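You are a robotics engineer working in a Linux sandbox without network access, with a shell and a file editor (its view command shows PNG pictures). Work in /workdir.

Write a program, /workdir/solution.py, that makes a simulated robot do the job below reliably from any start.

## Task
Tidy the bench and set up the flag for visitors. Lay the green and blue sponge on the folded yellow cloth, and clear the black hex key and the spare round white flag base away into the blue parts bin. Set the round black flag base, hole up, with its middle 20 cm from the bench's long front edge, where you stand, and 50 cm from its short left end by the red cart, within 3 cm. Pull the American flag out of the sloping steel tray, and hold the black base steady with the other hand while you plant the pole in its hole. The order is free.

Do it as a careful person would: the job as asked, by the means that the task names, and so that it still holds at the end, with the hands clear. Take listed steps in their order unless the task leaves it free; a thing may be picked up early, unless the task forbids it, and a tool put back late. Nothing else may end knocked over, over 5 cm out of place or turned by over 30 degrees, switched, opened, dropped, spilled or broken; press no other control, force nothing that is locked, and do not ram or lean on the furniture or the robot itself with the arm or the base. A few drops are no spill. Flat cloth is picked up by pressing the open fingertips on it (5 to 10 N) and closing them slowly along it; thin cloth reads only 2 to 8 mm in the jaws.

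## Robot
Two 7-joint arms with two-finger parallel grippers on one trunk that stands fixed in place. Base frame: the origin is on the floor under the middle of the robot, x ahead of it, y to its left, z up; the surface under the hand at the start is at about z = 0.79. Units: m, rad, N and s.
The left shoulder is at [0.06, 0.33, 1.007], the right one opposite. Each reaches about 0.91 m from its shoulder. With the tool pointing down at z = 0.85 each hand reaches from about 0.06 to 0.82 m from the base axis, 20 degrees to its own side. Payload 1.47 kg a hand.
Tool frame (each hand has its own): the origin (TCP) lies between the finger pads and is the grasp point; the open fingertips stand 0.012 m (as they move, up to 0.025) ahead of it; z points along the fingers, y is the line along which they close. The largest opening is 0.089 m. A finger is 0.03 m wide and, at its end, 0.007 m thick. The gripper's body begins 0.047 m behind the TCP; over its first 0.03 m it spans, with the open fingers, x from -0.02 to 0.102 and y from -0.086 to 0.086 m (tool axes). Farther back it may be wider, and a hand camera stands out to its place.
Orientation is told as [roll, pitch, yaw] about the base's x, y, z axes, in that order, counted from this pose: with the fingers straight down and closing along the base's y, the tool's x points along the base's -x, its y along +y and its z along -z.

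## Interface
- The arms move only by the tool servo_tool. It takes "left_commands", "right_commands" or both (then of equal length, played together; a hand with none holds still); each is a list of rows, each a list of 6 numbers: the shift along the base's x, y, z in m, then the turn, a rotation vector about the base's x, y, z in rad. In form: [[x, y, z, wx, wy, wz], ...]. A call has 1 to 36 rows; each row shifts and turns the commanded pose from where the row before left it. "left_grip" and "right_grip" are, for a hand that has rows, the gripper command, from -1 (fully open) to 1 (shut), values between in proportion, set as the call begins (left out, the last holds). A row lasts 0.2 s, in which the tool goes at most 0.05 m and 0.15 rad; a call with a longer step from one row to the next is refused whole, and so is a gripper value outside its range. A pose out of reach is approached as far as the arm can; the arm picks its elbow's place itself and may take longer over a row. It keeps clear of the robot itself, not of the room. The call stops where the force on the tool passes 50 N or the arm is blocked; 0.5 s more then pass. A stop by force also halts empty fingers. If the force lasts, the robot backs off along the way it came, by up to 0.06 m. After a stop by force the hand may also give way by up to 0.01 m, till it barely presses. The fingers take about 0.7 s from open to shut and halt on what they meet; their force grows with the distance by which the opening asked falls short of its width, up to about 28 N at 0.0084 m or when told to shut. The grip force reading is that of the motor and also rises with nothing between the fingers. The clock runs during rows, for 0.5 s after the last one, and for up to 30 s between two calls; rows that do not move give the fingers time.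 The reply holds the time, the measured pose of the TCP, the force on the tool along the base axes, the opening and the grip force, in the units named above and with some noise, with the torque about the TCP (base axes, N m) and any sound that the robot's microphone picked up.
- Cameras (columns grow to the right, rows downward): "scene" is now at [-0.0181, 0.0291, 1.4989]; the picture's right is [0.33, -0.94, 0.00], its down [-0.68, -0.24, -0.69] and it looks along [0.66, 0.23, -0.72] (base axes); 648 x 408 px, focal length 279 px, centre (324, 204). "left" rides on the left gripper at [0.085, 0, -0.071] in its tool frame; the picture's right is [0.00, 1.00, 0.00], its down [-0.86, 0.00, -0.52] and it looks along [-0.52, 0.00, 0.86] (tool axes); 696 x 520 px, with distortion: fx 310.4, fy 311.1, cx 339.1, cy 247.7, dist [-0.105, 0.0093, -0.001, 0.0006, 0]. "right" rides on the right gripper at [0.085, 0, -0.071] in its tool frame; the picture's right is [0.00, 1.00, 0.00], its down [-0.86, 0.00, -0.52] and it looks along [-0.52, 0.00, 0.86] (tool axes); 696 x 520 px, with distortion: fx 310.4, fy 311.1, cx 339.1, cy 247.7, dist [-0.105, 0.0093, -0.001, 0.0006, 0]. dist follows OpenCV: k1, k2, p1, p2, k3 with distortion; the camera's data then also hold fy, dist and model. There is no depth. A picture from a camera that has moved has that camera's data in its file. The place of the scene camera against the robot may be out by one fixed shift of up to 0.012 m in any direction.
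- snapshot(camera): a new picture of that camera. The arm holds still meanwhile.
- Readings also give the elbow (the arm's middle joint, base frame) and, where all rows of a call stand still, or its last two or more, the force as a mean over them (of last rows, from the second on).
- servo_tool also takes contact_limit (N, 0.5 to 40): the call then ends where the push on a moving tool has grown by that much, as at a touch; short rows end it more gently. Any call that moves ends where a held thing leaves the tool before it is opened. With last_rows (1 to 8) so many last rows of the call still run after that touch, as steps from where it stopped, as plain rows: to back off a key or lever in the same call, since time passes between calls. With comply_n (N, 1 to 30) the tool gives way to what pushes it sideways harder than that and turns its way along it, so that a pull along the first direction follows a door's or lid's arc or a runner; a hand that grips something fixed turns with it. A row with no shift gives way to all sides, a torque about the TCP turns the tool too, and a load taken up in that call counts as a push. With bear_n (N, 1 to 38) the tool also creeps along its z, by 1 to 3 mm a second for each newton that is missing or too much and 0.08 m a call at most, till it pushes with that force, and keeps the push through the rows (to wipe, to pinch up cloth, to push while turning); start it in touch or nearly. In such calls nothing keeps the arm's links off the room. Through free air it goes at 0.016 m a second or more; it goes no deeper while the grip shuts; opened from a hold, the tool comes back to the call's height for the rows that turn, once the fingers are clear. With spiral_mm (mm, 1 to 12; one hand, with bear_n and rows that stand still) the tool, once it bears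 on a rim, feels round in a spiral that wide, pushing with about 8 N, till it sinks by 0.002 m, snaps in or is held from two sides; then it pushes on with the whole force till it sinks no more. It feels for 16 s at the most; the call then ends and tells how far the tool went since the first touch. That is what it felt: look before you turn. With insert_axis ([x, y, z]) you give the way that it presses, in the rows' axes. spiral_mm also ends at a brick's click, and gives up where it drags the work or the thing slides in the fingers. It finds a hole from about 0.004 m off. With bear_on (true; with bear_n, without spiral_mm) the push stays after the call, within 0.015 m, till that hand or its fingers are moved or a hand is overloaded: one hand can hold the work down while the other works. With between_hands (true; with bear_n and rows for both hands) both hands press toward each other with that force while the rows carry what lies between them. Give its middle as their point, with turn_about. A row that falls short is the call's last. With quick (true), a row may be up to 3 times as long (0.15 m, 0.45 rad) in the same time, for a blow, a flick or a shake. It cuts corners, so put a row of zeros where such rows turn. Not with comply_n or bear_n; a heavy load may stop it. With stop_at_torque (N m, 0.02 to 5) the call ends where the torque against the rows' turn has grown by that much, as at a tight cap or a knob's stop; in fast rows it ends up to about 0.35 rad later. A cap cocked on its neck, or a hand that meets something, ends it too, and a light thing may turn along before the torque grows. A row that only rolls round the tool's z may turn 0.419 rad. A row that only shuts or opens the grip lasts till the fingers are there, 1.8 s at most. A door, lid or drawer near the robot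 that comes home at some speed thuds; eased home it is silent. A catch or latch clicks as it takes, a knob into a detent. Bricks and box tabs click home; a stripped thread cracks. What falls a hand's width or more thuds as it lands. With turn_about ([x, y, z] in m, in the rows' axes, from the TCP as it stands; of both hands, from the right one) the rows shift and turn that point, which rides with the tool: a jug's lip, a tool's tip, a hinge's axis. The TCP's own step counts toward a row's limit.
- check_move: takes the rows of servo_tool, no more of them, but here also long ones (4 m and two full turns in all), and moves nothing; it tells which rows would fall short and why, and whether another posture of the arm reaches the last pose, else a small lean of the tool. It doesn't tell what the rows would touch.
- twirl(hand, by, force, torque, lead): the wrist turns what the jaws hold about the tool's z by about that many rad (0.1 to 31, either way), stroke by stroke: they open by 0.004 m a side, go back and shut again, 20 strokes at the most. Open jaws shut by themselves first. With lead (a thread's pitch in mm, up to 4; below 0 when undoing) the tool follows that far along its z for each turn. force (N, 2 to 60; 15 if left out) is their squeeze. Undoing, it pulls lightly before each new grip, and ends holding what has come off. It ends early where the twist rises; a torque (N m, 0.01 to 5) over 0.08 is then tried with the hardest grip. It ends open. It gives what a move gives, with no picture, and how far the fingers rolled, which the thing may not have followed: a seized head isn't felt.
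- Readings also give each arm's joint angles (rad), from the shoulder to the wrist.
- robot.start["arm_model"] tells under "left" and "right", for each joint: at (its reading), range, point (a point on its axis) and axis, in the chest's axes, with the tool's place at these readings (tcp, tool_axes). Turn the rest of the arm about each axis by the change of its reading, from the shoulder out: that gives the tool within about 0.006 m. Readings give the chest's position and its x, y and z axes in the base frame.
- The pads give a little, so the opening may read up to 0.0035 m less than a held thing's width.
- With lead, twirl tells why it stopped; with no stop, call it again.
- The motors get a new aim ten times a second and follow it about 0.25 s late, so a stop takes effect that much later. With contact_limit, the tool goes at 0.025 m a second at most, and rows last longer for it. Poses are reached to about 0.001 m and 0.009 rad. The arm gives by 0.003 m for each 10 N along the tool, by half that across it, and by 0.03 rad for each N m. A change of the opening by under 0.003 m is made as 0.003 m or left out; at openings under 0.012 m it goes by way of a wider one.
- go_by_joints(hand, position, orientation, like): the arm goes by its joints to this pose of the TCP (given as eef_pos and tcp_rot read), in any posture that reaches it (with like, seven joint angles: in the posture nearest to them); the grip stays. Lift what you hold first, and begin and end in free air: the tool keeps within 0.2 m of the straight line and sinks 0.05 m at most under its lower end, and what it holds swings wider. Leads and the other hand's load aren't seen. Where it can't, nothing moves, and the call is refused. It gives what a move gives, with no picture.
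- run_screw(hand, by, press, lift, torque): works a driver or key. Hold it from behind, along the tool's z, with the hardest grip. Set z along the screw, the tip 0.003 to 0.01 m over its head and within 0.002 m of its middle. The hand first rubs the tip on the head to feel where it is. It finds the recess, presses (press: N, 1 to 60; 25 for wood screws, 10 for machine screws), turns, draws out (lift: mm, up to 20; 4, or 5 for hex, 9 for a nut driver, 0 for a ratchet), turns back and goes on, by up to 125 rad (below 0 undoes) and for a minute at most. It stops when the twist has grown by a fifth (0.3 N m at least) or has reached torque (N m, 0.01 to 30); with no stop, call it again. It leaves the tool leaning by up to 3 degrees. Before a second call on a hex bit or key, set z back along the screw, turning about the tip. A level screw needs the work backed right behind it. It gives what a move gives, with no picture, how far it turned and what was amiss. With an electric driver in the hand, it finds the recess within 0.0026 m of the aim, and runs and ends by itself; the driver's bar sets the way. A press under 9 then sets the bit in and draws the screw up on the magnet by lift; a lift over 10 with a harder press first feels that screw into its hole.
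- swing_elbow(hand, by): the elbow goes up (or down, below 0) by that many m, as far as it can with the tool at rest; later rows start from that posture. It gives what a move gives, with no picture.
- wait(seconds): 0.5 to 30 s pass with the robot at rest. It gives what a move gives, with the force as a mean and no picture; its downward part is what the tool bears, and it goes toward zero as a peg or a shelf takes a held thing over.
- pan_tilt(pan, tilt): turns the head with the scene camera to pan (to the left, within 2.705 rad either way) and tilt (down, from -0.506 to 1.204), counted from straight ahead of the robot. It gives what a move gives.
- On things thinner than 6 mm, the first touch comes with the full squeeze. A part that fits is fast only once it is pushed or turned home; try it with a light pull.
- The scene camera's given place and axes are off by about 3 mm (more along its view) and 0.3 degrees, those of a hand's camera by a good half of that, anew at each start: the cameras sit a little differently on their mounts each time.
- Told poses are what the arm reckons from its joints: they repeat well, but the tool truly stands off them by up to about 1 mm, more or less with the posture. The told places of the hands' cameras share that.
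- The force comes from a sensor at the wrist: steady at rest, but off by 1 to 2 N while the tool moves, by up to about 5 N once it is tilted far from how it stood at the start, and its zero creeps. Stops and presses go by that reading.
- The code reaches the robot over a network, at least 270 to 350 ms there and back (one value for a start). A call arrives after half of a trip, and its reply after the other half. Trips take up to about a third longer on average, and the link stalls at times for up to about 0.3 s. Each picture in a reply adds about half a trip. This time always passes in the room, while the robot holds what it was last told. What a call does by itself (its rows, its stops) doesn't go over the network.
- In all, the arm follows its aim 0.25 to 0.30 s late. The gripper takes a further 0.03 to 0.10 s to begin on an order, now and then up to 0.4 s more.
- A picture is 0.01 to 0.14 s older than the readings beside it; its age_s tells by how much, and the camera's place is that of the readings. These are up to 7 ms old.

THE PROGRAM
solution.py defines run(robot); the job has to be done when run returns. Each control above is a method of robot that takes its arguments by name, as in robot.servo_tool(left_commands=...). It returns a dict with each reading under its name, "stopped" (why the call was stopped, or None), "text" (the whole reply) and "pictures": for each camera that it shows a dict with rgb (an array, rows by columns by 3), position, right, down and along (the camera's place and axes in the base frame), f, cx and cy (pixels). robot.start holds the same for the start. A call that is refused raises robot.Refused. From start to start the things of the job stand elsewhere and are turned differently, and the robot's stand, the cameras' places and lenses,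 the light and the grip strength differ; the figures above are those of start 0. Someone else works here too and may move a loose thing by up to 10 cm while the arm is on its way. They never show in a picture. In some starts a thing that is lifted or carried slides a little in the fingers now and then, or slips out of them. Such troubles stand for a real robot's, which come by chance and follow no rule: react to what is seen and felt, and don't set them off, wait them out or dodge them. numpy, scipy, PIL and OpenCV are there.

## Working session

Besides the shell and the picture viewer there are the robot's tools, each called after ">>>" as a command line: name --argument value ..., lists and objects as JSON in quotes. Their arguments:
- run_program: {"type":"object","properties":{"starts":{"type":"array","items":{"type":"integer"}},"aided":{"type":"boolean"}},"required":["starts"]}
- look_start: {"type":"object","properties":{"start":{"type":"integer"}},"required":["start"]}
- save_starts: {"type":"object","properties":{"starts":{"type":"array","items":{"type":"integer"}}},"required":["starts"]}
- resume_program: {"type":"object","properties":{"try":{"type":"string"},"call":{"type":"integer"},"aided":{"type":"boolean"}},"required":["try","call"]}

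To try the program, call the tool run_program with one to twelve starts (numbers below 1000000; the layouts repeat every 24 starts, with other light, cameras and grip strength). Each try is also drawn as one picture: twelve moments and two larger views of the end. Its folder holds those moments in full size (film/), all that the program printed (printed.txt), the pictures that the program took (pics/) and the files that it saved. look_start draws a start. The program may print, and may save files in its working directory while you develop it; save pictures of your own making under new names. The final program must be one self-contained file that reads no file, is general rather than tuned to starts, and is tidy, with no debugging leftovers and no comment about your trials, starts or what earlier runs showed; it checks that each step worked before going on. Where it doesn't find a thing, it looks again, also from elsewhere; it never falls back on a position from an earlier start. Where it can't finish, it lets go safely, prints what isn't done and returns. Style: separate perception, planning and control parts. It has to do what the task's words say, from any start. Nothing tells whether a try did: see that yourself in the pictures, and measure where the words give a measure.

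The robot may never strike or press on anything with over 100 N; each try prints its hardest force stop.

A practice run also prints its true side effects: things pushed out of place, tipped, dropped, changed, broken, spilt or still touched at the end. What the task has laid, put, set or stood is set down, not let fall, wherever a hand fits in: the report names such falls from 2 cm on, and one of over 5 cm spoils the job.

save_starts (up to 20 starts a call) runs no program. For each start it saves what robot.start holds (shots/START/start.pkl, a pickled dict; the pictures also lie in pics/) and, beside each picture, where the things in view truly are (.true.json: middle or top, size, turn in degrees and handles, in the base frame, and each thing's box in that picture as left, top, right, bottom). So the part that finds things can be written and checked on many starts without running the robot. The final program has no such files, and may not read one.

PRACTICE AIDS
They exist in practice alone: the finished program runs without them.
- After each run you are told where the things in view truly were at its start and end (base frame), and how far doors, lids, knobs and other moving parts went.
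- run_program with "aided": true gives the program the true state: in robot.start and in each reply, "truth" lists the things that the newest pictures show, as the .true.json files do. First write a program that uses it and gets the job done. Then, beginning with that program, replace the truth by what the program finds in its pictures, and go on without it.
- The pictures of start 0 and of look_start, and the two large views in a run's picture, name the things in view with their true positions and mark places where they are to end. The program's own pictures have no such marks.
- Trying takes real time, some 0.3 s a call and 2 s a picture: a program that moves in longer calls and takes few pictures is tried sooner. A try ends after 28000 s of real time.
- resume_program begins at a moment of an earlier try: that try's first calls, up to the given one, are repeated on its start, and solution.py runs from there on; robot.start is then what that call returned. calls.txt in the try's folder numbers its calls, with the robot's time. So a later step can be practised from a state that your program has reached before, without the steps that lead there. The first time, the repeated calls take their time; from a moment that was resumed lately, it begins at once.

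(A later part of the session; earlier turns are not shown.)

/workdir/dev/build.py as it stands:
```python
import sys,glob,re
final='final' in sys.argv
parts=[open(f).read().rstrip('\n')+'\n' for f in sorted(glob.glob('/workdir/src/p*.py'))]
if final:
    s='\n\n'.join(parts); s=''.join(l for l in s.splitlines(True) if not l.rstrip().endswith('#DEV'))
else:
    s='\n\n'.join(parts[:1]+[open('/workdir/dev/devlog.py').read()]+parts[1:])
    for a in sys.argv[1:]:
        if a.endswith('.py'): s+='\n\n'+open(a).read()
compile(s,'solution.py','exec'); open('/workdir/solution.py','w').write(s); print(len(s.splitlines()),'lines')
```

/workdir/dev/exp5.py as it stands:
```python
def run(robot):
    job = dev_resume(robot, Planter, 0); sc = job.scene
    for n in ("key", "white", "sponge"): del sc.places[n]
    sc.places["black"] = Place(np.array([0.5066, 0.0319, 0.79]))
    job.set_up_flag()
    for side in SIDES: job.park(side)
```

>>> resume_program --try "013_start0" --call 94 --aided true

```text
start 0: the program crashed; ended at 226 s after 0 calls; force stops 0; side effects: none; picture: runs/014_start0/film.png
truly, at the start (base frame, m): sponge middle [0.713, 0.174, 0.806]; folded cleaning cloth middle [0.478, 0.298, 0.8], turned -106.0 degrees; flag desk stand middle [0.668, 0.011, 0.806], turned 26.0 degrees; demo bench top [0.69, -0.16, 0.79], turned -90.0 degrees; small american flag middle [0.778, 0.282, 1.081], turned 124.0 degrees; black stand's hole top [0.668, 0.011, 0.797], turned 26.0 degrees; flag desk stand middle [0.651, 0.325, 0.806], turned -115.0 degrees; parts bin middle [0.361, 0.103, 0.822], turned -3.0 degrees; hex key middle [0.622, 0.125, 0.792], turned 82.0 degrees
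truly, at the end (base frame, m): sponge middle [0.489, 0.291, 0.826]; folded cleaning cloth middle [0.478, 0.298, 0.8], turned -106.0 degrees; flag desk stand middle [0.506, 0.03, 0.806], turned -15.0 degrees; demo bench top [0.69, -0.16, 0.79], turned -90.0 degrees; small american flag middle [0.778, 0.282, 1.081], turned 124.0 degrees; black stand's hole top [0.506, 0.03, 0.797], turned -15.0 degrees; flag desk stand middle [0.361, 0.098, 0.822], turned -76.0 degrees; parts bin middle [0.361, 0.103, 0.822], turned -3.0 degrees; hex key middle [0.344, 0.096, 0.796], turned 86.0 degrees; bolt middle [0.341, 0.104, 0.803], turned 94.0 degrees; locating pin middle [0.648, -0.197, 0.845], turned -90.0 degrees; locating pin middle [0.648, -0.215, 0.845], turned -90.0 degrees; pin block middle [0.63, -0.224, 0.803], turned -90.0 degrees; locating pin middle [0.648, -0.233, 0.845], turned -90.0 degrees; locating pin middle [0.648, -0.251, 0.845], turned -90.0 degrees; kitchen scale tare button middle [0.744, -0.259, 0.809], slid to -0.0 (shut 0.0, open 0.002)
truly, parts that move: kitchen scale tare button slides from 0 (shut) to 2 (open) mm: -0 at the start, -0 to -0 on the way, -0 at the end
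Traceback (most recent call last):
  File "solution.py", line 1979, in run
    job = dev_resume(robot, Planter, 0); sc = job.scene
  File "solution.py", line 273, in dev_resume
    job.scene = Scene(find_bench([job.view(s, p) for s, p in zip(SIDES, pictures)]))
                                  ~~~~~~~~^^^^^^
  File "solution.py", line 1529, in view
    view = View(picture or self.body.picture(camera), self.body.in_the_way(camera), self.scene.tray)
                                                                                    ^^^^^^^^^^^^^^^
AttributeError: 'NoneType' object has no attribute 'tray'
```

```bash
cd /workdir; cut -c1-210 runs/014_start0/printed.txt | sed -n 9,140p
```

```text
    job.scene = Scene(find_bench([job.view(s, p) for s, p in zip(SIDES, pictures)]))
                                  ~~~~~~~~^^^^^^
  File "solution.py", line 1529, in view
    view = View(picture or self.body.picture(camera), self.body.in_the_way(camera), self.scene.tray)
                                                                                    ^^^^^^^^^^^^^^^
AttributeError: 'NoneType' object has no attribute 'tray'
```

```bash
cd /workdir; sed -i 's/job.scene = Scene(find_bench(\[job.view(s, p) for s, p in zip(SIDES, pictures)\]))/job.scene = Scene(job.bench_from(dict(zip(SIDES, pictures))))/' dev/devlog.py; python3 dev/build.py dev/exp5.py
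```

```text
1983 lines
```

>>> resume_program --try "013_start0" --call 94 --aided true

```text
start 0: the program crashed; ended at 300 s after 36 calls; force stops 0; side effects: flag is still touched; picture: runs/015_start0/film.png
truly, at the start (base frame, m): sponge middle [0.713, 0.174, 0.806]; folded cleaning cloth middle [0.478, 0.298, 0.8], turned -106.0 degrees; flag desk stand middle [0.668, 0.011, 0.806], turned 26.0 degrees; demo bench top [0.69, -0.16, 0.79], turned -90.0 degrees; small american flag middle [0.778, 0.282, 1.081], turned 124.0 degrees; black stand's hole top [0.668, 0.011, 0.797], turned 26.0 degrees; flag desk stand middle [0.651, 0.325, 0.806], turned -115.0 degrees; parts bin middle [0.361, 0.103, 0.822], turned -3.0 degrees; hex key middle [0.622, 0.125, 0.792], turned 82.0 degrees
truly, at the end (base frame, m): sponge middle [0.489, 0.291, 0.826]; folded cleaning cloth middle [0.478, 0.298, 0.8], turned -106.0 degrees; flag desk stand middle [0.506, 0.037, 0.806], turned 12.0 degrees; small american flag middle [0.508, 0.029, 1.02], turned 127.0 degrees; black stand's hole top [0.506, 0.037, 0.797], turned 12.0 degrees; flag desk stand middle [0.361, 0.098, 0.822], turned -76.0 degrees; parts bin middle [0.361, 0.103, 0.822], turned -3.0 degrees; flag cloth middle [0.532, 0.063, 1.054], its own corners [[0.506, 0.032, 1.033], [0.552, 0.1, 0.976], [0.604, 0.031, 1.03], [0.506, 0.031, 1.133]], 38% lying open; pin block middle [0.63, -0.224, 0.803], turned -90.0 degrees; kitchen scale middle [0.83, -0.204, 0.799], turned -90.0 degrees
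truly, parts that move: kitchen scale tare button slides from 0 (shut) to 2 (open) mm: -0 at the start, -0 to -0 on the way, -0 at the end
6 off -0.0007 slope -0.004
[ 24] pole line rival 0.0 0.0464 0.7 seen 0.066 off -0.0037 slope 0.016
[ 24] pole held [0.5143 0.0258 0.8778] [-0.0205  0.0028  0.9998] centre [0.5115 0.0262 1.0168] truth ([0.509, 0.027, 1.021], 1) [0.506, 0.03, 0.797]
[ 25]    servo r {'contact_limit': 4} p [0.5115 0.0207 0.8291] w 0.046 gf 0.0 F [ 0.9 -0.3 -0.7] t 283.3 cpu 5  
[ 26]    servo r {'right_grip': 1.0} p [0.5114 0.0208 0.8299] w 0.0179 gf 27.9 F [1.2 0.6 1.5] t 285.4 cpu 5  
[ 27]    snap right
[ 27] base line -0.0017 peak 2.12
[ 28]    servo l  p [0.4995 0.0314 0.9904] w 0.0047 gf 26.0 F [-0.2  0.1  0.6] t 287.1 cpu 5  
[ 29]    servo l {'contact_limit': 3} p [0.4998 0.031  0.9436] w 0.0047 gf 25.9 F [-0.2  0.3  0.9] t 290.3 cpu 5  
[ 30]    snap left
[ 31]    snap right
[ 31] pole line rival 0.0 0.0438 0.66 seen 0.066 off 0.0 slope -0.009
[ 31] pole line rival 0.0 0.024 0.63 seen 0.038 off -0.0005 slope 0.012
[ 31] pole held [0.5116 0.028  0.8308] [-0.0128 -0.0089  0.9999] centre [0.5098 0.0268 0.9698] truth ([0.508, 0.029, 0.974], 1) [0.506, 0.037, 0.797]
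[ 31] base line 0.0001 peak 2.53
[ 32]    servo l  p [0.4997 0.0315 0.9902] w 0.0047 gf 26.3 F [-0.2  0.1  0.6] t 294.1 cpu 6  
[ 33]    servo r {'right_grip': -0.03} p [0.5114 0.0205 0.8298] w 0.046 gf 0.0 F [ 0.9 -0.1 -0.6] t 296.0 cpu 6  
[ 34]    servo r  p [ 0.5191 -0.      0.8413] w 0.046 gf 0.1 F [ 0.6  0.  -0.7] t 298.0 cpu 6  
[ 35]    servo r  p [ 0.5279 -0.0278  0.9086] w 0.046 gf 0.0 F [ 0.9  0.1 -0.7] t 299.9 cpu 6  
Traceback (most recent call last):
  File "solution.py", line 1982, in run
    job.set_up_flag()
    ~~~~~~~~~~~~~~~^^
  File "solution.py", line 1957, in set_up_flag
    self.plant()
    ~~~~~~~~~~^^
  File "solution.py", line 1934, in plant
    self.insert(self.steady_base(steadying))
    ~~~~~~~~~~~^^^^^^^^^^^^^^^^^^^^^^^^^^^^^
  File "solution.py", line 1910, in insert
    rim = self.feel_for_hole(mouth)
  File "solution.py", line 1889, in feel_for_hole
    guess, rim, rise = HoleGuess(), mouth[2], 0.006
                       ~~~~~~~~~^^
  File "solution.py", line 1350, in __init__
    self.spots = box(*[np.arange(-0.004, 0.0041, 0.0002)] * 2)
                 ~~~^^^^^^^^^^^^^^^^^^^^^^^^^^^^^^^^^^^^^^^^^^
TypeError: box() missing 1 required positional argument: 'zs'
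```

```bash
cd /workdir; cut -c1-210 runs/015_start0/printed.txt | sed -n 9,140p
```

```text
[  1]    wait r {'seconds': 0.5} p [ 0.3298 -0.5701  1.1569] w 0.0889 gf 0.0 F [0.6 0.1 0.1] t 230.9 cpu 3  
[  2]    servo l {'left_grip': 0.24} p [0.5081 0.0316 0.9503] w 0.0335 gf 0.2 F [-0.5  0.8  0. ] t 232.7 cpu 3  
[  3]    go_by l  p [0.5241 0.1942 1.1877] w 0.0335 gf 0.0 F [0.  0.5 0.1] t 235.1 cpu 3  
[  4]    go_by l  p [0.6771 0.3816 1.1285] w 0.0335 gf 0.1 F [0.5 0.2 0.3] t 237.5 cpu 3  
[  5]    snap left
[  5] pole line rival 0.0093 0.0541 0.45 seen 0.12 off -0.0165 slope -0.005
[  6]    go_by l  p [0.6365 0.2937 1.1286] w 0.0335 gf 0.0 F [-0.3  0.1  1. ] t 241.1 cpu 4  
[  7]    snap left
[  7] pole line rival 0.008 0.0447 0.37 seen 0.12 off -0.0109 slope -0.015
[  7] pole in tray [0.7752 0.2469 0.9472] [0.0106 0.2436 0.9698] centre [0.7767 0.2808 1.082 ] truth ([0.778, 0.282, 1.081], 15) [0.506, 0.03, 0.797]
[  7] PLAN pole left  cost 0.19 [0.7684 0.2751 1.0509] z [ 0.71 -0.35 -0.61] x [-0.65 -0.01 -0.76] back [-0.0586  0.0289  0.0251] q [-0.27  0.13  0.28  1.92  0.95  0.41  2.23]
[  8]    go_by l  p [0.7099 0.3037 1.076 ] w 0.0335 gf 0.0 F [0.4 0.6 0.8] t 244.1 cpu 4  
[  9]    snap left
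[  9] pole line rival 0.0007 0.066 0.66 seen 0.1 off 0.0 slope 0.01
[ 10]    servo l {'contact_limit': 3} p [0.7692 0.2756 1.0512] w 0.0335 gf 0.0 F [0.1 0.3 0.6] t 249.8 cpu 4  
[ 11]    servo l {'left_grip': 1.0} p [0.7692 0.2756 1.0517] w 0.0047 gf 26.0 F [0.9 1.9 1.7] t 251.9 cpu 4  
[ 12]    servo l {'contact_limit': 12} p [0.7702 0.2905 1.1093] w 0.0047 gf 25.8 F [0.  0.1 0.6] t 255.7 cpu 4  
[ 13]    servo l  p [0.69   0.2907 1.1093] w 0.0047 gf 26.1 F [0.1 0.2 0.1] t 257.6 cpu 4  
[ 13] PLAN steady right  cost 1.24 [0.5093 0.0244 0.8285] z [-0.25  0.69 -0.68] x [ 0.23 -0.64 -0.73] back [ 0.0188 -0.0517  0.08  ] q [0.25 0.4  0.04 1.84 0.9  1.16 1.03]
[ 13] PLAN plant left  cost 0.3 [0.4993 0.0335 0.9052] z [ 0.73 -0.13 -0.67] x [-0.65  0.13 -0.75] back [-0.0837  0.0148  0.085 ] q [ 0.59 -0.4   0.15  2.62 -1.13  0.4  -1.63]
[ 13] REFUSED go_by_joints it found no way there; nothing moved
[ 14]    go_by l  p [0.5619 0.1376 1.0421] w 0.0047 gf 26.3 F [-0.2  0.6  0. ] t 263.2 cpu 5  
[ 15]    go_by l  p [0.4152 0.0487 0.9907] w 0.0047 gf 25.6 F [0.1 0.  0.4] t 267.3 cpu 5  
[ 16]    servo r {'right_grip': -0.03} p [ 0.3299 -0.5703  1.1569] w 0.046 gf 0.0 F [ 0.4  0.3 -0.1] t 269.4 cpu 5  
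[ 17]    go_by r  p [ 0.5273 -0.0266  0.9775] w 0.046 gf 0.0 F [ 0.9 -0.1 -1. ] t 271.8 cpu 5  
[ 18]    go_by r  p [ 0.528  -0.0279  0.9086] w 0.046 gf 0.0 F [ 0.9 -0.3 -0.9] t 273.0 cpu 5  
[ 19]    snap right
[ 19] seen black [0.5076 0.0314 0.79  ] yaw 0 q 0.92 None err [1.6 1.4] tyaw -15.0 tilt 0
[ 20]    snap left
[ 20] base line -0.0034 peak 2.51
[ 21]    snap right
[ 21] base line 0.0002 peak 2.21
[ 21] seen black [0.5088 0.0276 0.79  ] yaw 0 q 0.92 None err [ 2.8 -2.4] tyaw -15.0 tilt 0
[ 22]    servo l  p [0.5015 0.0295 0.9905] w 0.0047 gf 26.1 F [-0.2  0.   1. ] t 276.6 cpu 5  
[ 23]    snap left
[ 24]    snap right
[ 24] pole line rival 0.0015 0.0413 0.63 seen 0.066 off -0.0007 slope -0.004
[ 24] pole line rival 0.0 0.0464 0.7 seen 0.066 off -0.0037 slope 0.016
[ 24] pole held [0.5143 0.0258 0.8778] [-0.0205  0.0028  0.9998] centre [0.5115 0.0262 1.0168] truth ([0.509, 0.027, 1.021], 1) [0.506, 0.03, 0.797]
[ 25]    servo r {'contact_limit': 4} p [0.5115 0.0207 0.8291] w 0.046 gf 0.0 F [ 0.9 -0.3 -0.7] t 283.3 cpu 5  
[ 26]    servo r {'right_grip': 1.0} p [0.5114 0.0208 0.8299] w 0.0179 gf 27.9 F [1.2 0.6 1.5] t 285.4 cpu 5  
[ 27]    snap right
[ 27] base line -0.0017 peak 2.12
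[ 28]    servo l  p [0.4995 0.0314 0.9904] w 0.0047 gf 26.0 F [-0.2  0.1  0.6] t 287.1 cpu 5  
[ 29]    servo l {'contact_limit': 3} p [0.4998 0.031  0.9436] w 0.0047 gf 25.9 F [-0.2  0.3  0.9] t 290.3 cpu 5  
[ 30]    snap left
[ 31]    snap right
[ 31] pole line rival 0.0 0.0438 0.66 seen 0.066 off 0.0 slope -0.009
[ 31] pole line rival 0.0 0.024 0.63 seen 0.038 off -0.0005 slope 0.012
[ 31] pole held [0.5116 0.028  0.8308] [-0.0128 -0.0089  0.9999] centre [0.5098 0.0268 0.9698] truth ([0.508, 0.029, 0.974], 1) [0.506, 0.037, 0.797]
[ 31] base line 0.0001 peak 2.53
[ 32]    servo l  p [0.4997 0.0315 0.9902] w 0.0047 gf 26.3 F [-0.2  0.1  0.6] t 294.1 cpu 6  
[ 33]    servo r {'right_grip': -0.03} p [0.5114 0.0205 0.8298] w 0.046 gf 0.0 F [ 0.9 -0.1 -0.6] t 296.0 cpu 6  
[ 34]    servo r  p [ 0.5191 -0.      0.8413] w 0.046 gf 0.1 F [ 0.6  0.  -0.7] t 298.0 cpu 6  
[ 35]    servo r  p [ 0.5279 -0.0278  0.9086] w 0.046 gf 0.0 F [ 0.9  0.1 -0.7] t 299.9 cpu 6  
Traceback (most recent call last):
  File "solution.py", line 1982, in run
    job.set_up_flag()
    ~~~~~~~~~~~~~~~^^
  File "solution.py", line 1957, in set_up_flag
    self.plant()
    ~~~~~~~~~~^^
  File "solution.py", line 1934, in plant
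    self.insert(self.steady_base(steadying))
    ~~~~~~~~~~~^^^^^^^^^^^^^^^^^^^^^^^^^^^^^
  File "solution.py", line 1910, in insert
    rim = self.feel_for_hole(mouth)
  File "solution.py", line 1889, in feel_for_hole
    guess, rim, rise = HoleGuess(), mouth[2], 0.006
                       ~~~~~~~~~^^
  File "solution.py", line 1350, in __init__
    self.spots = box(*[np.arange(-0.004, 0.0041, 0.0002)] * 2)
                 ~~~^^^^^^^^^^^^^^^^^^^^^^^^^^^^^^^^^^^^^^^^^^
TypeError: box() missing 1 required positional argument: 'zs'
```

```bash
cd /workdir; ls; ls dev src runs; wc -l src/*; cat dev/build.py; cat src/p1*.py
```

```text
dev
pics
runs
shots
solution.py
src
start0
dev:
base.py
build.py
cam.py
devlog.py
ed.py
exp1.py
exp2.py
exp3.py
exp4.py
exp5.py
fake.py
kin.py
mont.py
replay.py
show.py
t_gap.py
t_pole.py
t_survey.py
test_plan.py
test_start.py

runs:
002_start0
003_start0
004_start0
004_start1
005_start1
006_start0
007_start0
008_start0
009_start0
010_start0
011_start0
012_start0
013_start0
014_start0
015_start0

src:
p1_shapes.py
p2_perception.py
p3_planning.py
p4_control.py
p5_job.py
  224 src/p1_shapes.py
  600 src/p2_perception.py
  491 src/p3_planning.py
  118 src/p4_control.py
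  479 src/p5_job.py
 1912 total
import sys,glob,re
final='final' in sys.argv
parts=[open(f).read().rstrip('\n')+'\n' for f in sorted(glob.glob('/workdir/src/p*.py'))]
if final:
    s='\n\n'.join(parts); s=''.join(l for l in s.splitlines(True) if not l.rstrip().endswith('#DEV'))
else:
    s='\n\n'.join(parts[:1]+[open('/workdir/dev/devlog.py').read()]+parts[1:])
    for a in sys.argv[1:]:
        if a.endswith('.py'): s+='\n\n'+open(a).read()
compile(s,'solution.py','exec'); open('/workdir/solution.py','w').write(s); print(len(s.splitlines()),'lines')
"""Tidy the bench and plant the flag with a two-armed robot.

The parts, in order: shapes (sizes of the things, the furniture and the hands), perception
(pictures to places), planning (places to arm postures and paths), control (guarded moves)
and the job itself. Lengths are in m, angles in rad, forces in N, all in the base frame.
"""
import copy
import heapq
import itertools
from dataclasses import dataclass, field, replace

import cv2
import numpy as np
from scipy.spatial import ConvexHull
from scipy.spatial.transform import Rotation

# ======================================================================================
# Shapes
# ======================================================================================

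BENCH_Z = 0.79
BENCH_DEPTH, BENCH_LENGTH = 0.76, 1.38
GOAL_ON_BENCH = (0.20, -0.50)

SPONGE = (0.089, 0.060, 0.032)
CLOTH = (0.136, 0.136, 0.018)
BIN = (0.150, 0.100, 0.065)
BLOCK = (0.055, 0.075, 0.027)
SCALE = (0.215, 0.165, 0.022)
PIN_HEIGHT = 0.105
KEY_LONG, KEY_SHORT, KEY_THICK = 0.0925, 0.0335, 0.005
DISC_RADIUS, DISC_THICK = 0.036, 0.005
BOSS_RADIUS, BOSS_HEIGHT = 0.009, 0.032
HOLE_DEPTH = 0.025
POLE_LENGTH, POLE_BARE, POLE_RADIUS = 0.278, 0.151, 0.0025
POLE_GRIP = 0.10
FULL_OPENING = 0.089

UP = np.array([0.0, 0.0, 1.0])
TOOL_DOWN = np.diag([-1.0, 1.0, -1.0])
SIDES = ("left", "right")
HOMES = {"sponge": "cloth", "key": "bin", "white": "bin", "black": None}


def unit(v):
    v = np.asarray(v, float)
    return v / np.linalg.norm(v, axis=-1, keepdims=True)


def turn(vector):
    return Rotation.from_rotvec(vector).as_matrix()


def turn_between(start, end):
    """Rotation vector that takes the axes `start` to the axes `end`."""
    return Rotation.from_matrix(end @ np.swapaxes(start, -1, -2)).as_rotvec()


def align(a, b):
    """Shortest rotation that takes the direction a to the direction b."""
    axis = np.cross(a, b)
    size = np.linalg.norm(axis)
    return turn(axis / size * np.arctan2(size, a @ b)) if size > 1e-9 else np.eye(3)


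def heading(angle):
    return np.array([np.cos(angle), np.sin(angle), 0.0])


def wrap(angle, period=2 * np.pi):
    return (angle + period / 2) % period - period / 2


def tool_axes(yaw, pitch=0.0, roll=0.0):
    """Fingers down, the camera behind them along the heading yaw; pitch swings them ahead."""
    return turn(UP * yaw) @ turn([0, -pitch, 0]) @ turn([roll, 0, 0]) @ TOOL_DOWN


def box(xs, ys, zs):
    return np.array(list(itertools.product(xs, ys, zs)), float)


def block(size):
    return box((-size[0] / 2, size[0] / 2), (-size[1] / 2, size[1] / 2), (0, size[2]))


def ring(radius, z, count=12):
    a = np.arange(count) * 2 * np.pi / count
    return np.c_[radius * np.cos(a), radius * np.sin(a), np.full(count, z)]


def half_spaces(points):
    return np.unique(ConvexHull(points).equations.round(5), axis=0)


@dataclass
class Place:
    """Where a thing lies: the point under its middle, its turn, and how well it was seen."""
    point: np.ndarray
    yaw: float = 0.0
    quality: float = 1.0
    form: object = None

    def to_base(self, local):
        return np.asarray(local, float) @ turn(UP * self.yaw).T + self.point

    def to_local(self, points):
        return (np.asarray(points, float) - self.point) @ turn(UP * self.yaw)

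    def distance(self, other):
        return float(np.linalg.norm((self.point - other.point)[:2]))


@dataclass
class Pole:
    """The flag's pole: its bare end, and the direction from there to the flag."""
    tip: np.ndarray
    axis: np.ndarray

    def at(self, distance):
        return self.tip + np.multiply.outer(distance, self.axis)

    def out_of(self, point, axes):
        """The pole, given in a tool's frame, in the base frame."""
        return Pole(axes @ self.tip + point, axes @ self.axis)

    def into(self, point, axes):
        return Pole((self.tip - point) @ axes, self.axis @ axes)

    def spheres(self):
        along = np.linspace(0.004, POLE_LENGTH, 24)
        return np.c_[self.at(along), np.where(along > POLE_BARE, 0.012, 0.004)]


# Convex parts in each thing's own frame. The bin's low front wall is at its +x end.
BIN_WALLS = [box((-0.075, 0.075), (0.045, 0.050), (0, BIN[2])),
             box((-0.075, 0.075), (-0.050, -0.045), (0, BIN[2])),
             box((-0.075, -0.061), (-0.050, 0.050), (0, BIN[2])),
             box((0.069, 0.075), (-0.050, 0.050), (0, 0.035))]
BASE_PARTS = [np.vstack([ring(DISC_RADIUS, 0), ring(DISC_RADIUS, DISC_THICK + 0.002)]),
              np.vstack([ring(0.013, DISC_THICK, 8), ring(BOSS_RADIUS, BOSS_HEIGHT, 8)])]
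PARTS = {"sponge": [block(SPONGE)], "cloth": [block(CLOTH)], "bin": BIN_WALLS,
         "white": BASE_PARTS, "black": BASE_PARTS, "scale": [block(SCALE)],
         "block": [block(BLOCK), box((0.006, 0.028), (-0.036, 0.036), (0, PIN_HEIGHT))]}

# Fixed furniture in the bench's frame: the origin is its front left corner, x runs from
# the front edge to the back and y to the left, so the top lies at negative y.
TRAY = [np.vstack([box((0.440, 0.78), (-0.285,), (0, 0.205)),
                   box((0.440, 0.78), (0.135,), (0, 0.095))]),
        np.array([(x, y, z + dz) for dz in (0, 0.038) for x, y, z in (
            (0.441, -0.27, 0.143), (0.443, -0.317, 0.156), (0.487, -0.375, 0.171),
            (0.71, -0.44, 0.190), (0.78, -0.39, 0.176), (0.78, -0.27, 0.143))])]
SURROUNDS = [box((0.50, 0.78), (-0.2, 0.135), (0, 0.25)),
             box((0.35, 0.85), (0.0, 0.45), (0, 0.06)),
             box((0.35, 0.78), (-1.20, -0.88), (0, 0.13)),
             box((0.22, 0.78), (-1.45, -1.17), (0, 0.33))]
OVER_TRAY = box((0.43, 0.58), (-0.33, -0.08), (0.14, 0.46))
TRAY_TOP_CORNER, TRAY_NORMAL = (0.48, -0.275, 0.155), (0.0, 0.259, 0.966)

# The robot's own stand and head, in the base frame.
TRUNK = [box((-0.15, 0.17), (-0.45, 0.45), (0.0, 0.76)), box((-0.10, 0.06), (-0.07, 0.11), (0.7, 1.58)),
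         box((-0.01, 0.13), (0.26, 0.40), (0.7, 0.88)), box((-0.01, 0.13), (-0.40, -0.26), (0.7, 0.88))]


def parts_of(name, place, margin=0.0):
    """The convex parts of a thing where it lies, each widened by the margin."""
    if name == "sponge":
        parts = [block(place.form)]
    elif name == "key":
        half, thick = KEY_LONG / 2, KEY_THICK / 2
        parts = [box((-half, half), (-thick, thick), (0, KEY_THICK)),
                 box((half - thick, half + thick), (0, place.form * KEY_SHORT), (0, KEY_THICK))]
    else:
        parts = PARTS[name]
    if margin:
        parts = [(part[:, None] + ring(margin, 0, 4)).reshape(-1, 3) for part in parts]
    return [place.to_base(part) for part in parts]


def flag_parts(pole, ahead):
    """The convex parts of the standing flag, whose cloth hangs to the left of the heading `ahead`."""
    stick = (pole.at(np.array([0, POLE_LENGTH]))[:, None] + ring(0.005, 0, 4)).reshape(-1, 3)
    fly = [pole.at(height) + 0.12 * heading(ahead + angle) for height in (0.09, 0.2) for angle in (0, 0.65, 1.3)]
    return [stick, np.vstack([pole.at(np.array([POLE_BARE, POLE_LENGTH])), fly])]


def fingertip(opening):
    """How far the fingertips stand ahead of the TCP."""
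    return float(np.interp(opening, (0, 0.022, 0.044, 0.067, 0.089),
                           (0.0245, 0.0252, 0.0235, 0.0194, 0.0123)))


def finger_spheres(opening):
    tip, half = fingertip(opening), opening / 2
    spheres = []
    for s in (-1, 1):
        spheres += [(x, s * (half + 0.003), tip - 0.004, 0.004) for x in (-0.011, 0, 0.011)]
        spheres += [(x, s * (half + 0.006), tip - back, 0.007)
                    for x in (-0.008, 0.008) for back in (0.015, 0.030)]
    return np.array(spheres)


def palm_spheres(opening):
    """Links, body, camera and flange of a hand, as rows of x, y, z and radius."""
    tip = fingertip(opening)
    joint = np.array([opening / 2 + 0.009, tip - 0.044])
    knuckle = np.array([np.interp(opening, (0, 0.044, 0.089), (0.045, 0.064, 0.078)),
                        tip - np.interp(opening, (0, 0.044, 0.089), (0.064, 0.071, 0.077))])
    links = [joint + t * (knuckle - joint) for t in (0, 0.33, 0.67, 1)]
    spheres = [(0, s * y, z, 0.009) for s in (-1, 1) for y, z in links]
    spheres += [(x, y, -0.058, 0.012) for x in (-0.009, 0.019) for y in np.linspace(-0.04, 0.04, 5)]
    spheres += [(0.004, y, -0.078, 0.029) for y in (-0.026, 0, 0.026)]
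    spheres += [(0.001, y, z, r) for y in (-0.014, 0.014) for z, r in ((-0.105, 0.035), (-0.135, 0.038))]
    spheres += [(0, 0, -0.175, 0.044), (0, 0.046, -0.162, 0.013), (0, -0.046, -0.162, 0.013),
                (-0.042, 0, -0.091, 0.018), (-0.042, 0, -0.108, 0.018),
                (0.055, 0, -0.107, 0.009), (0.091, 0, -0.080, 0.019)]
    return np.array(spheres)


def carry(spheres, point, axes):
    """Spheres given in a tool's frame, in the base frame."""
    return np.c_[spheres[:, :3] @ axes.T + point, spheres[:, 3]]
```

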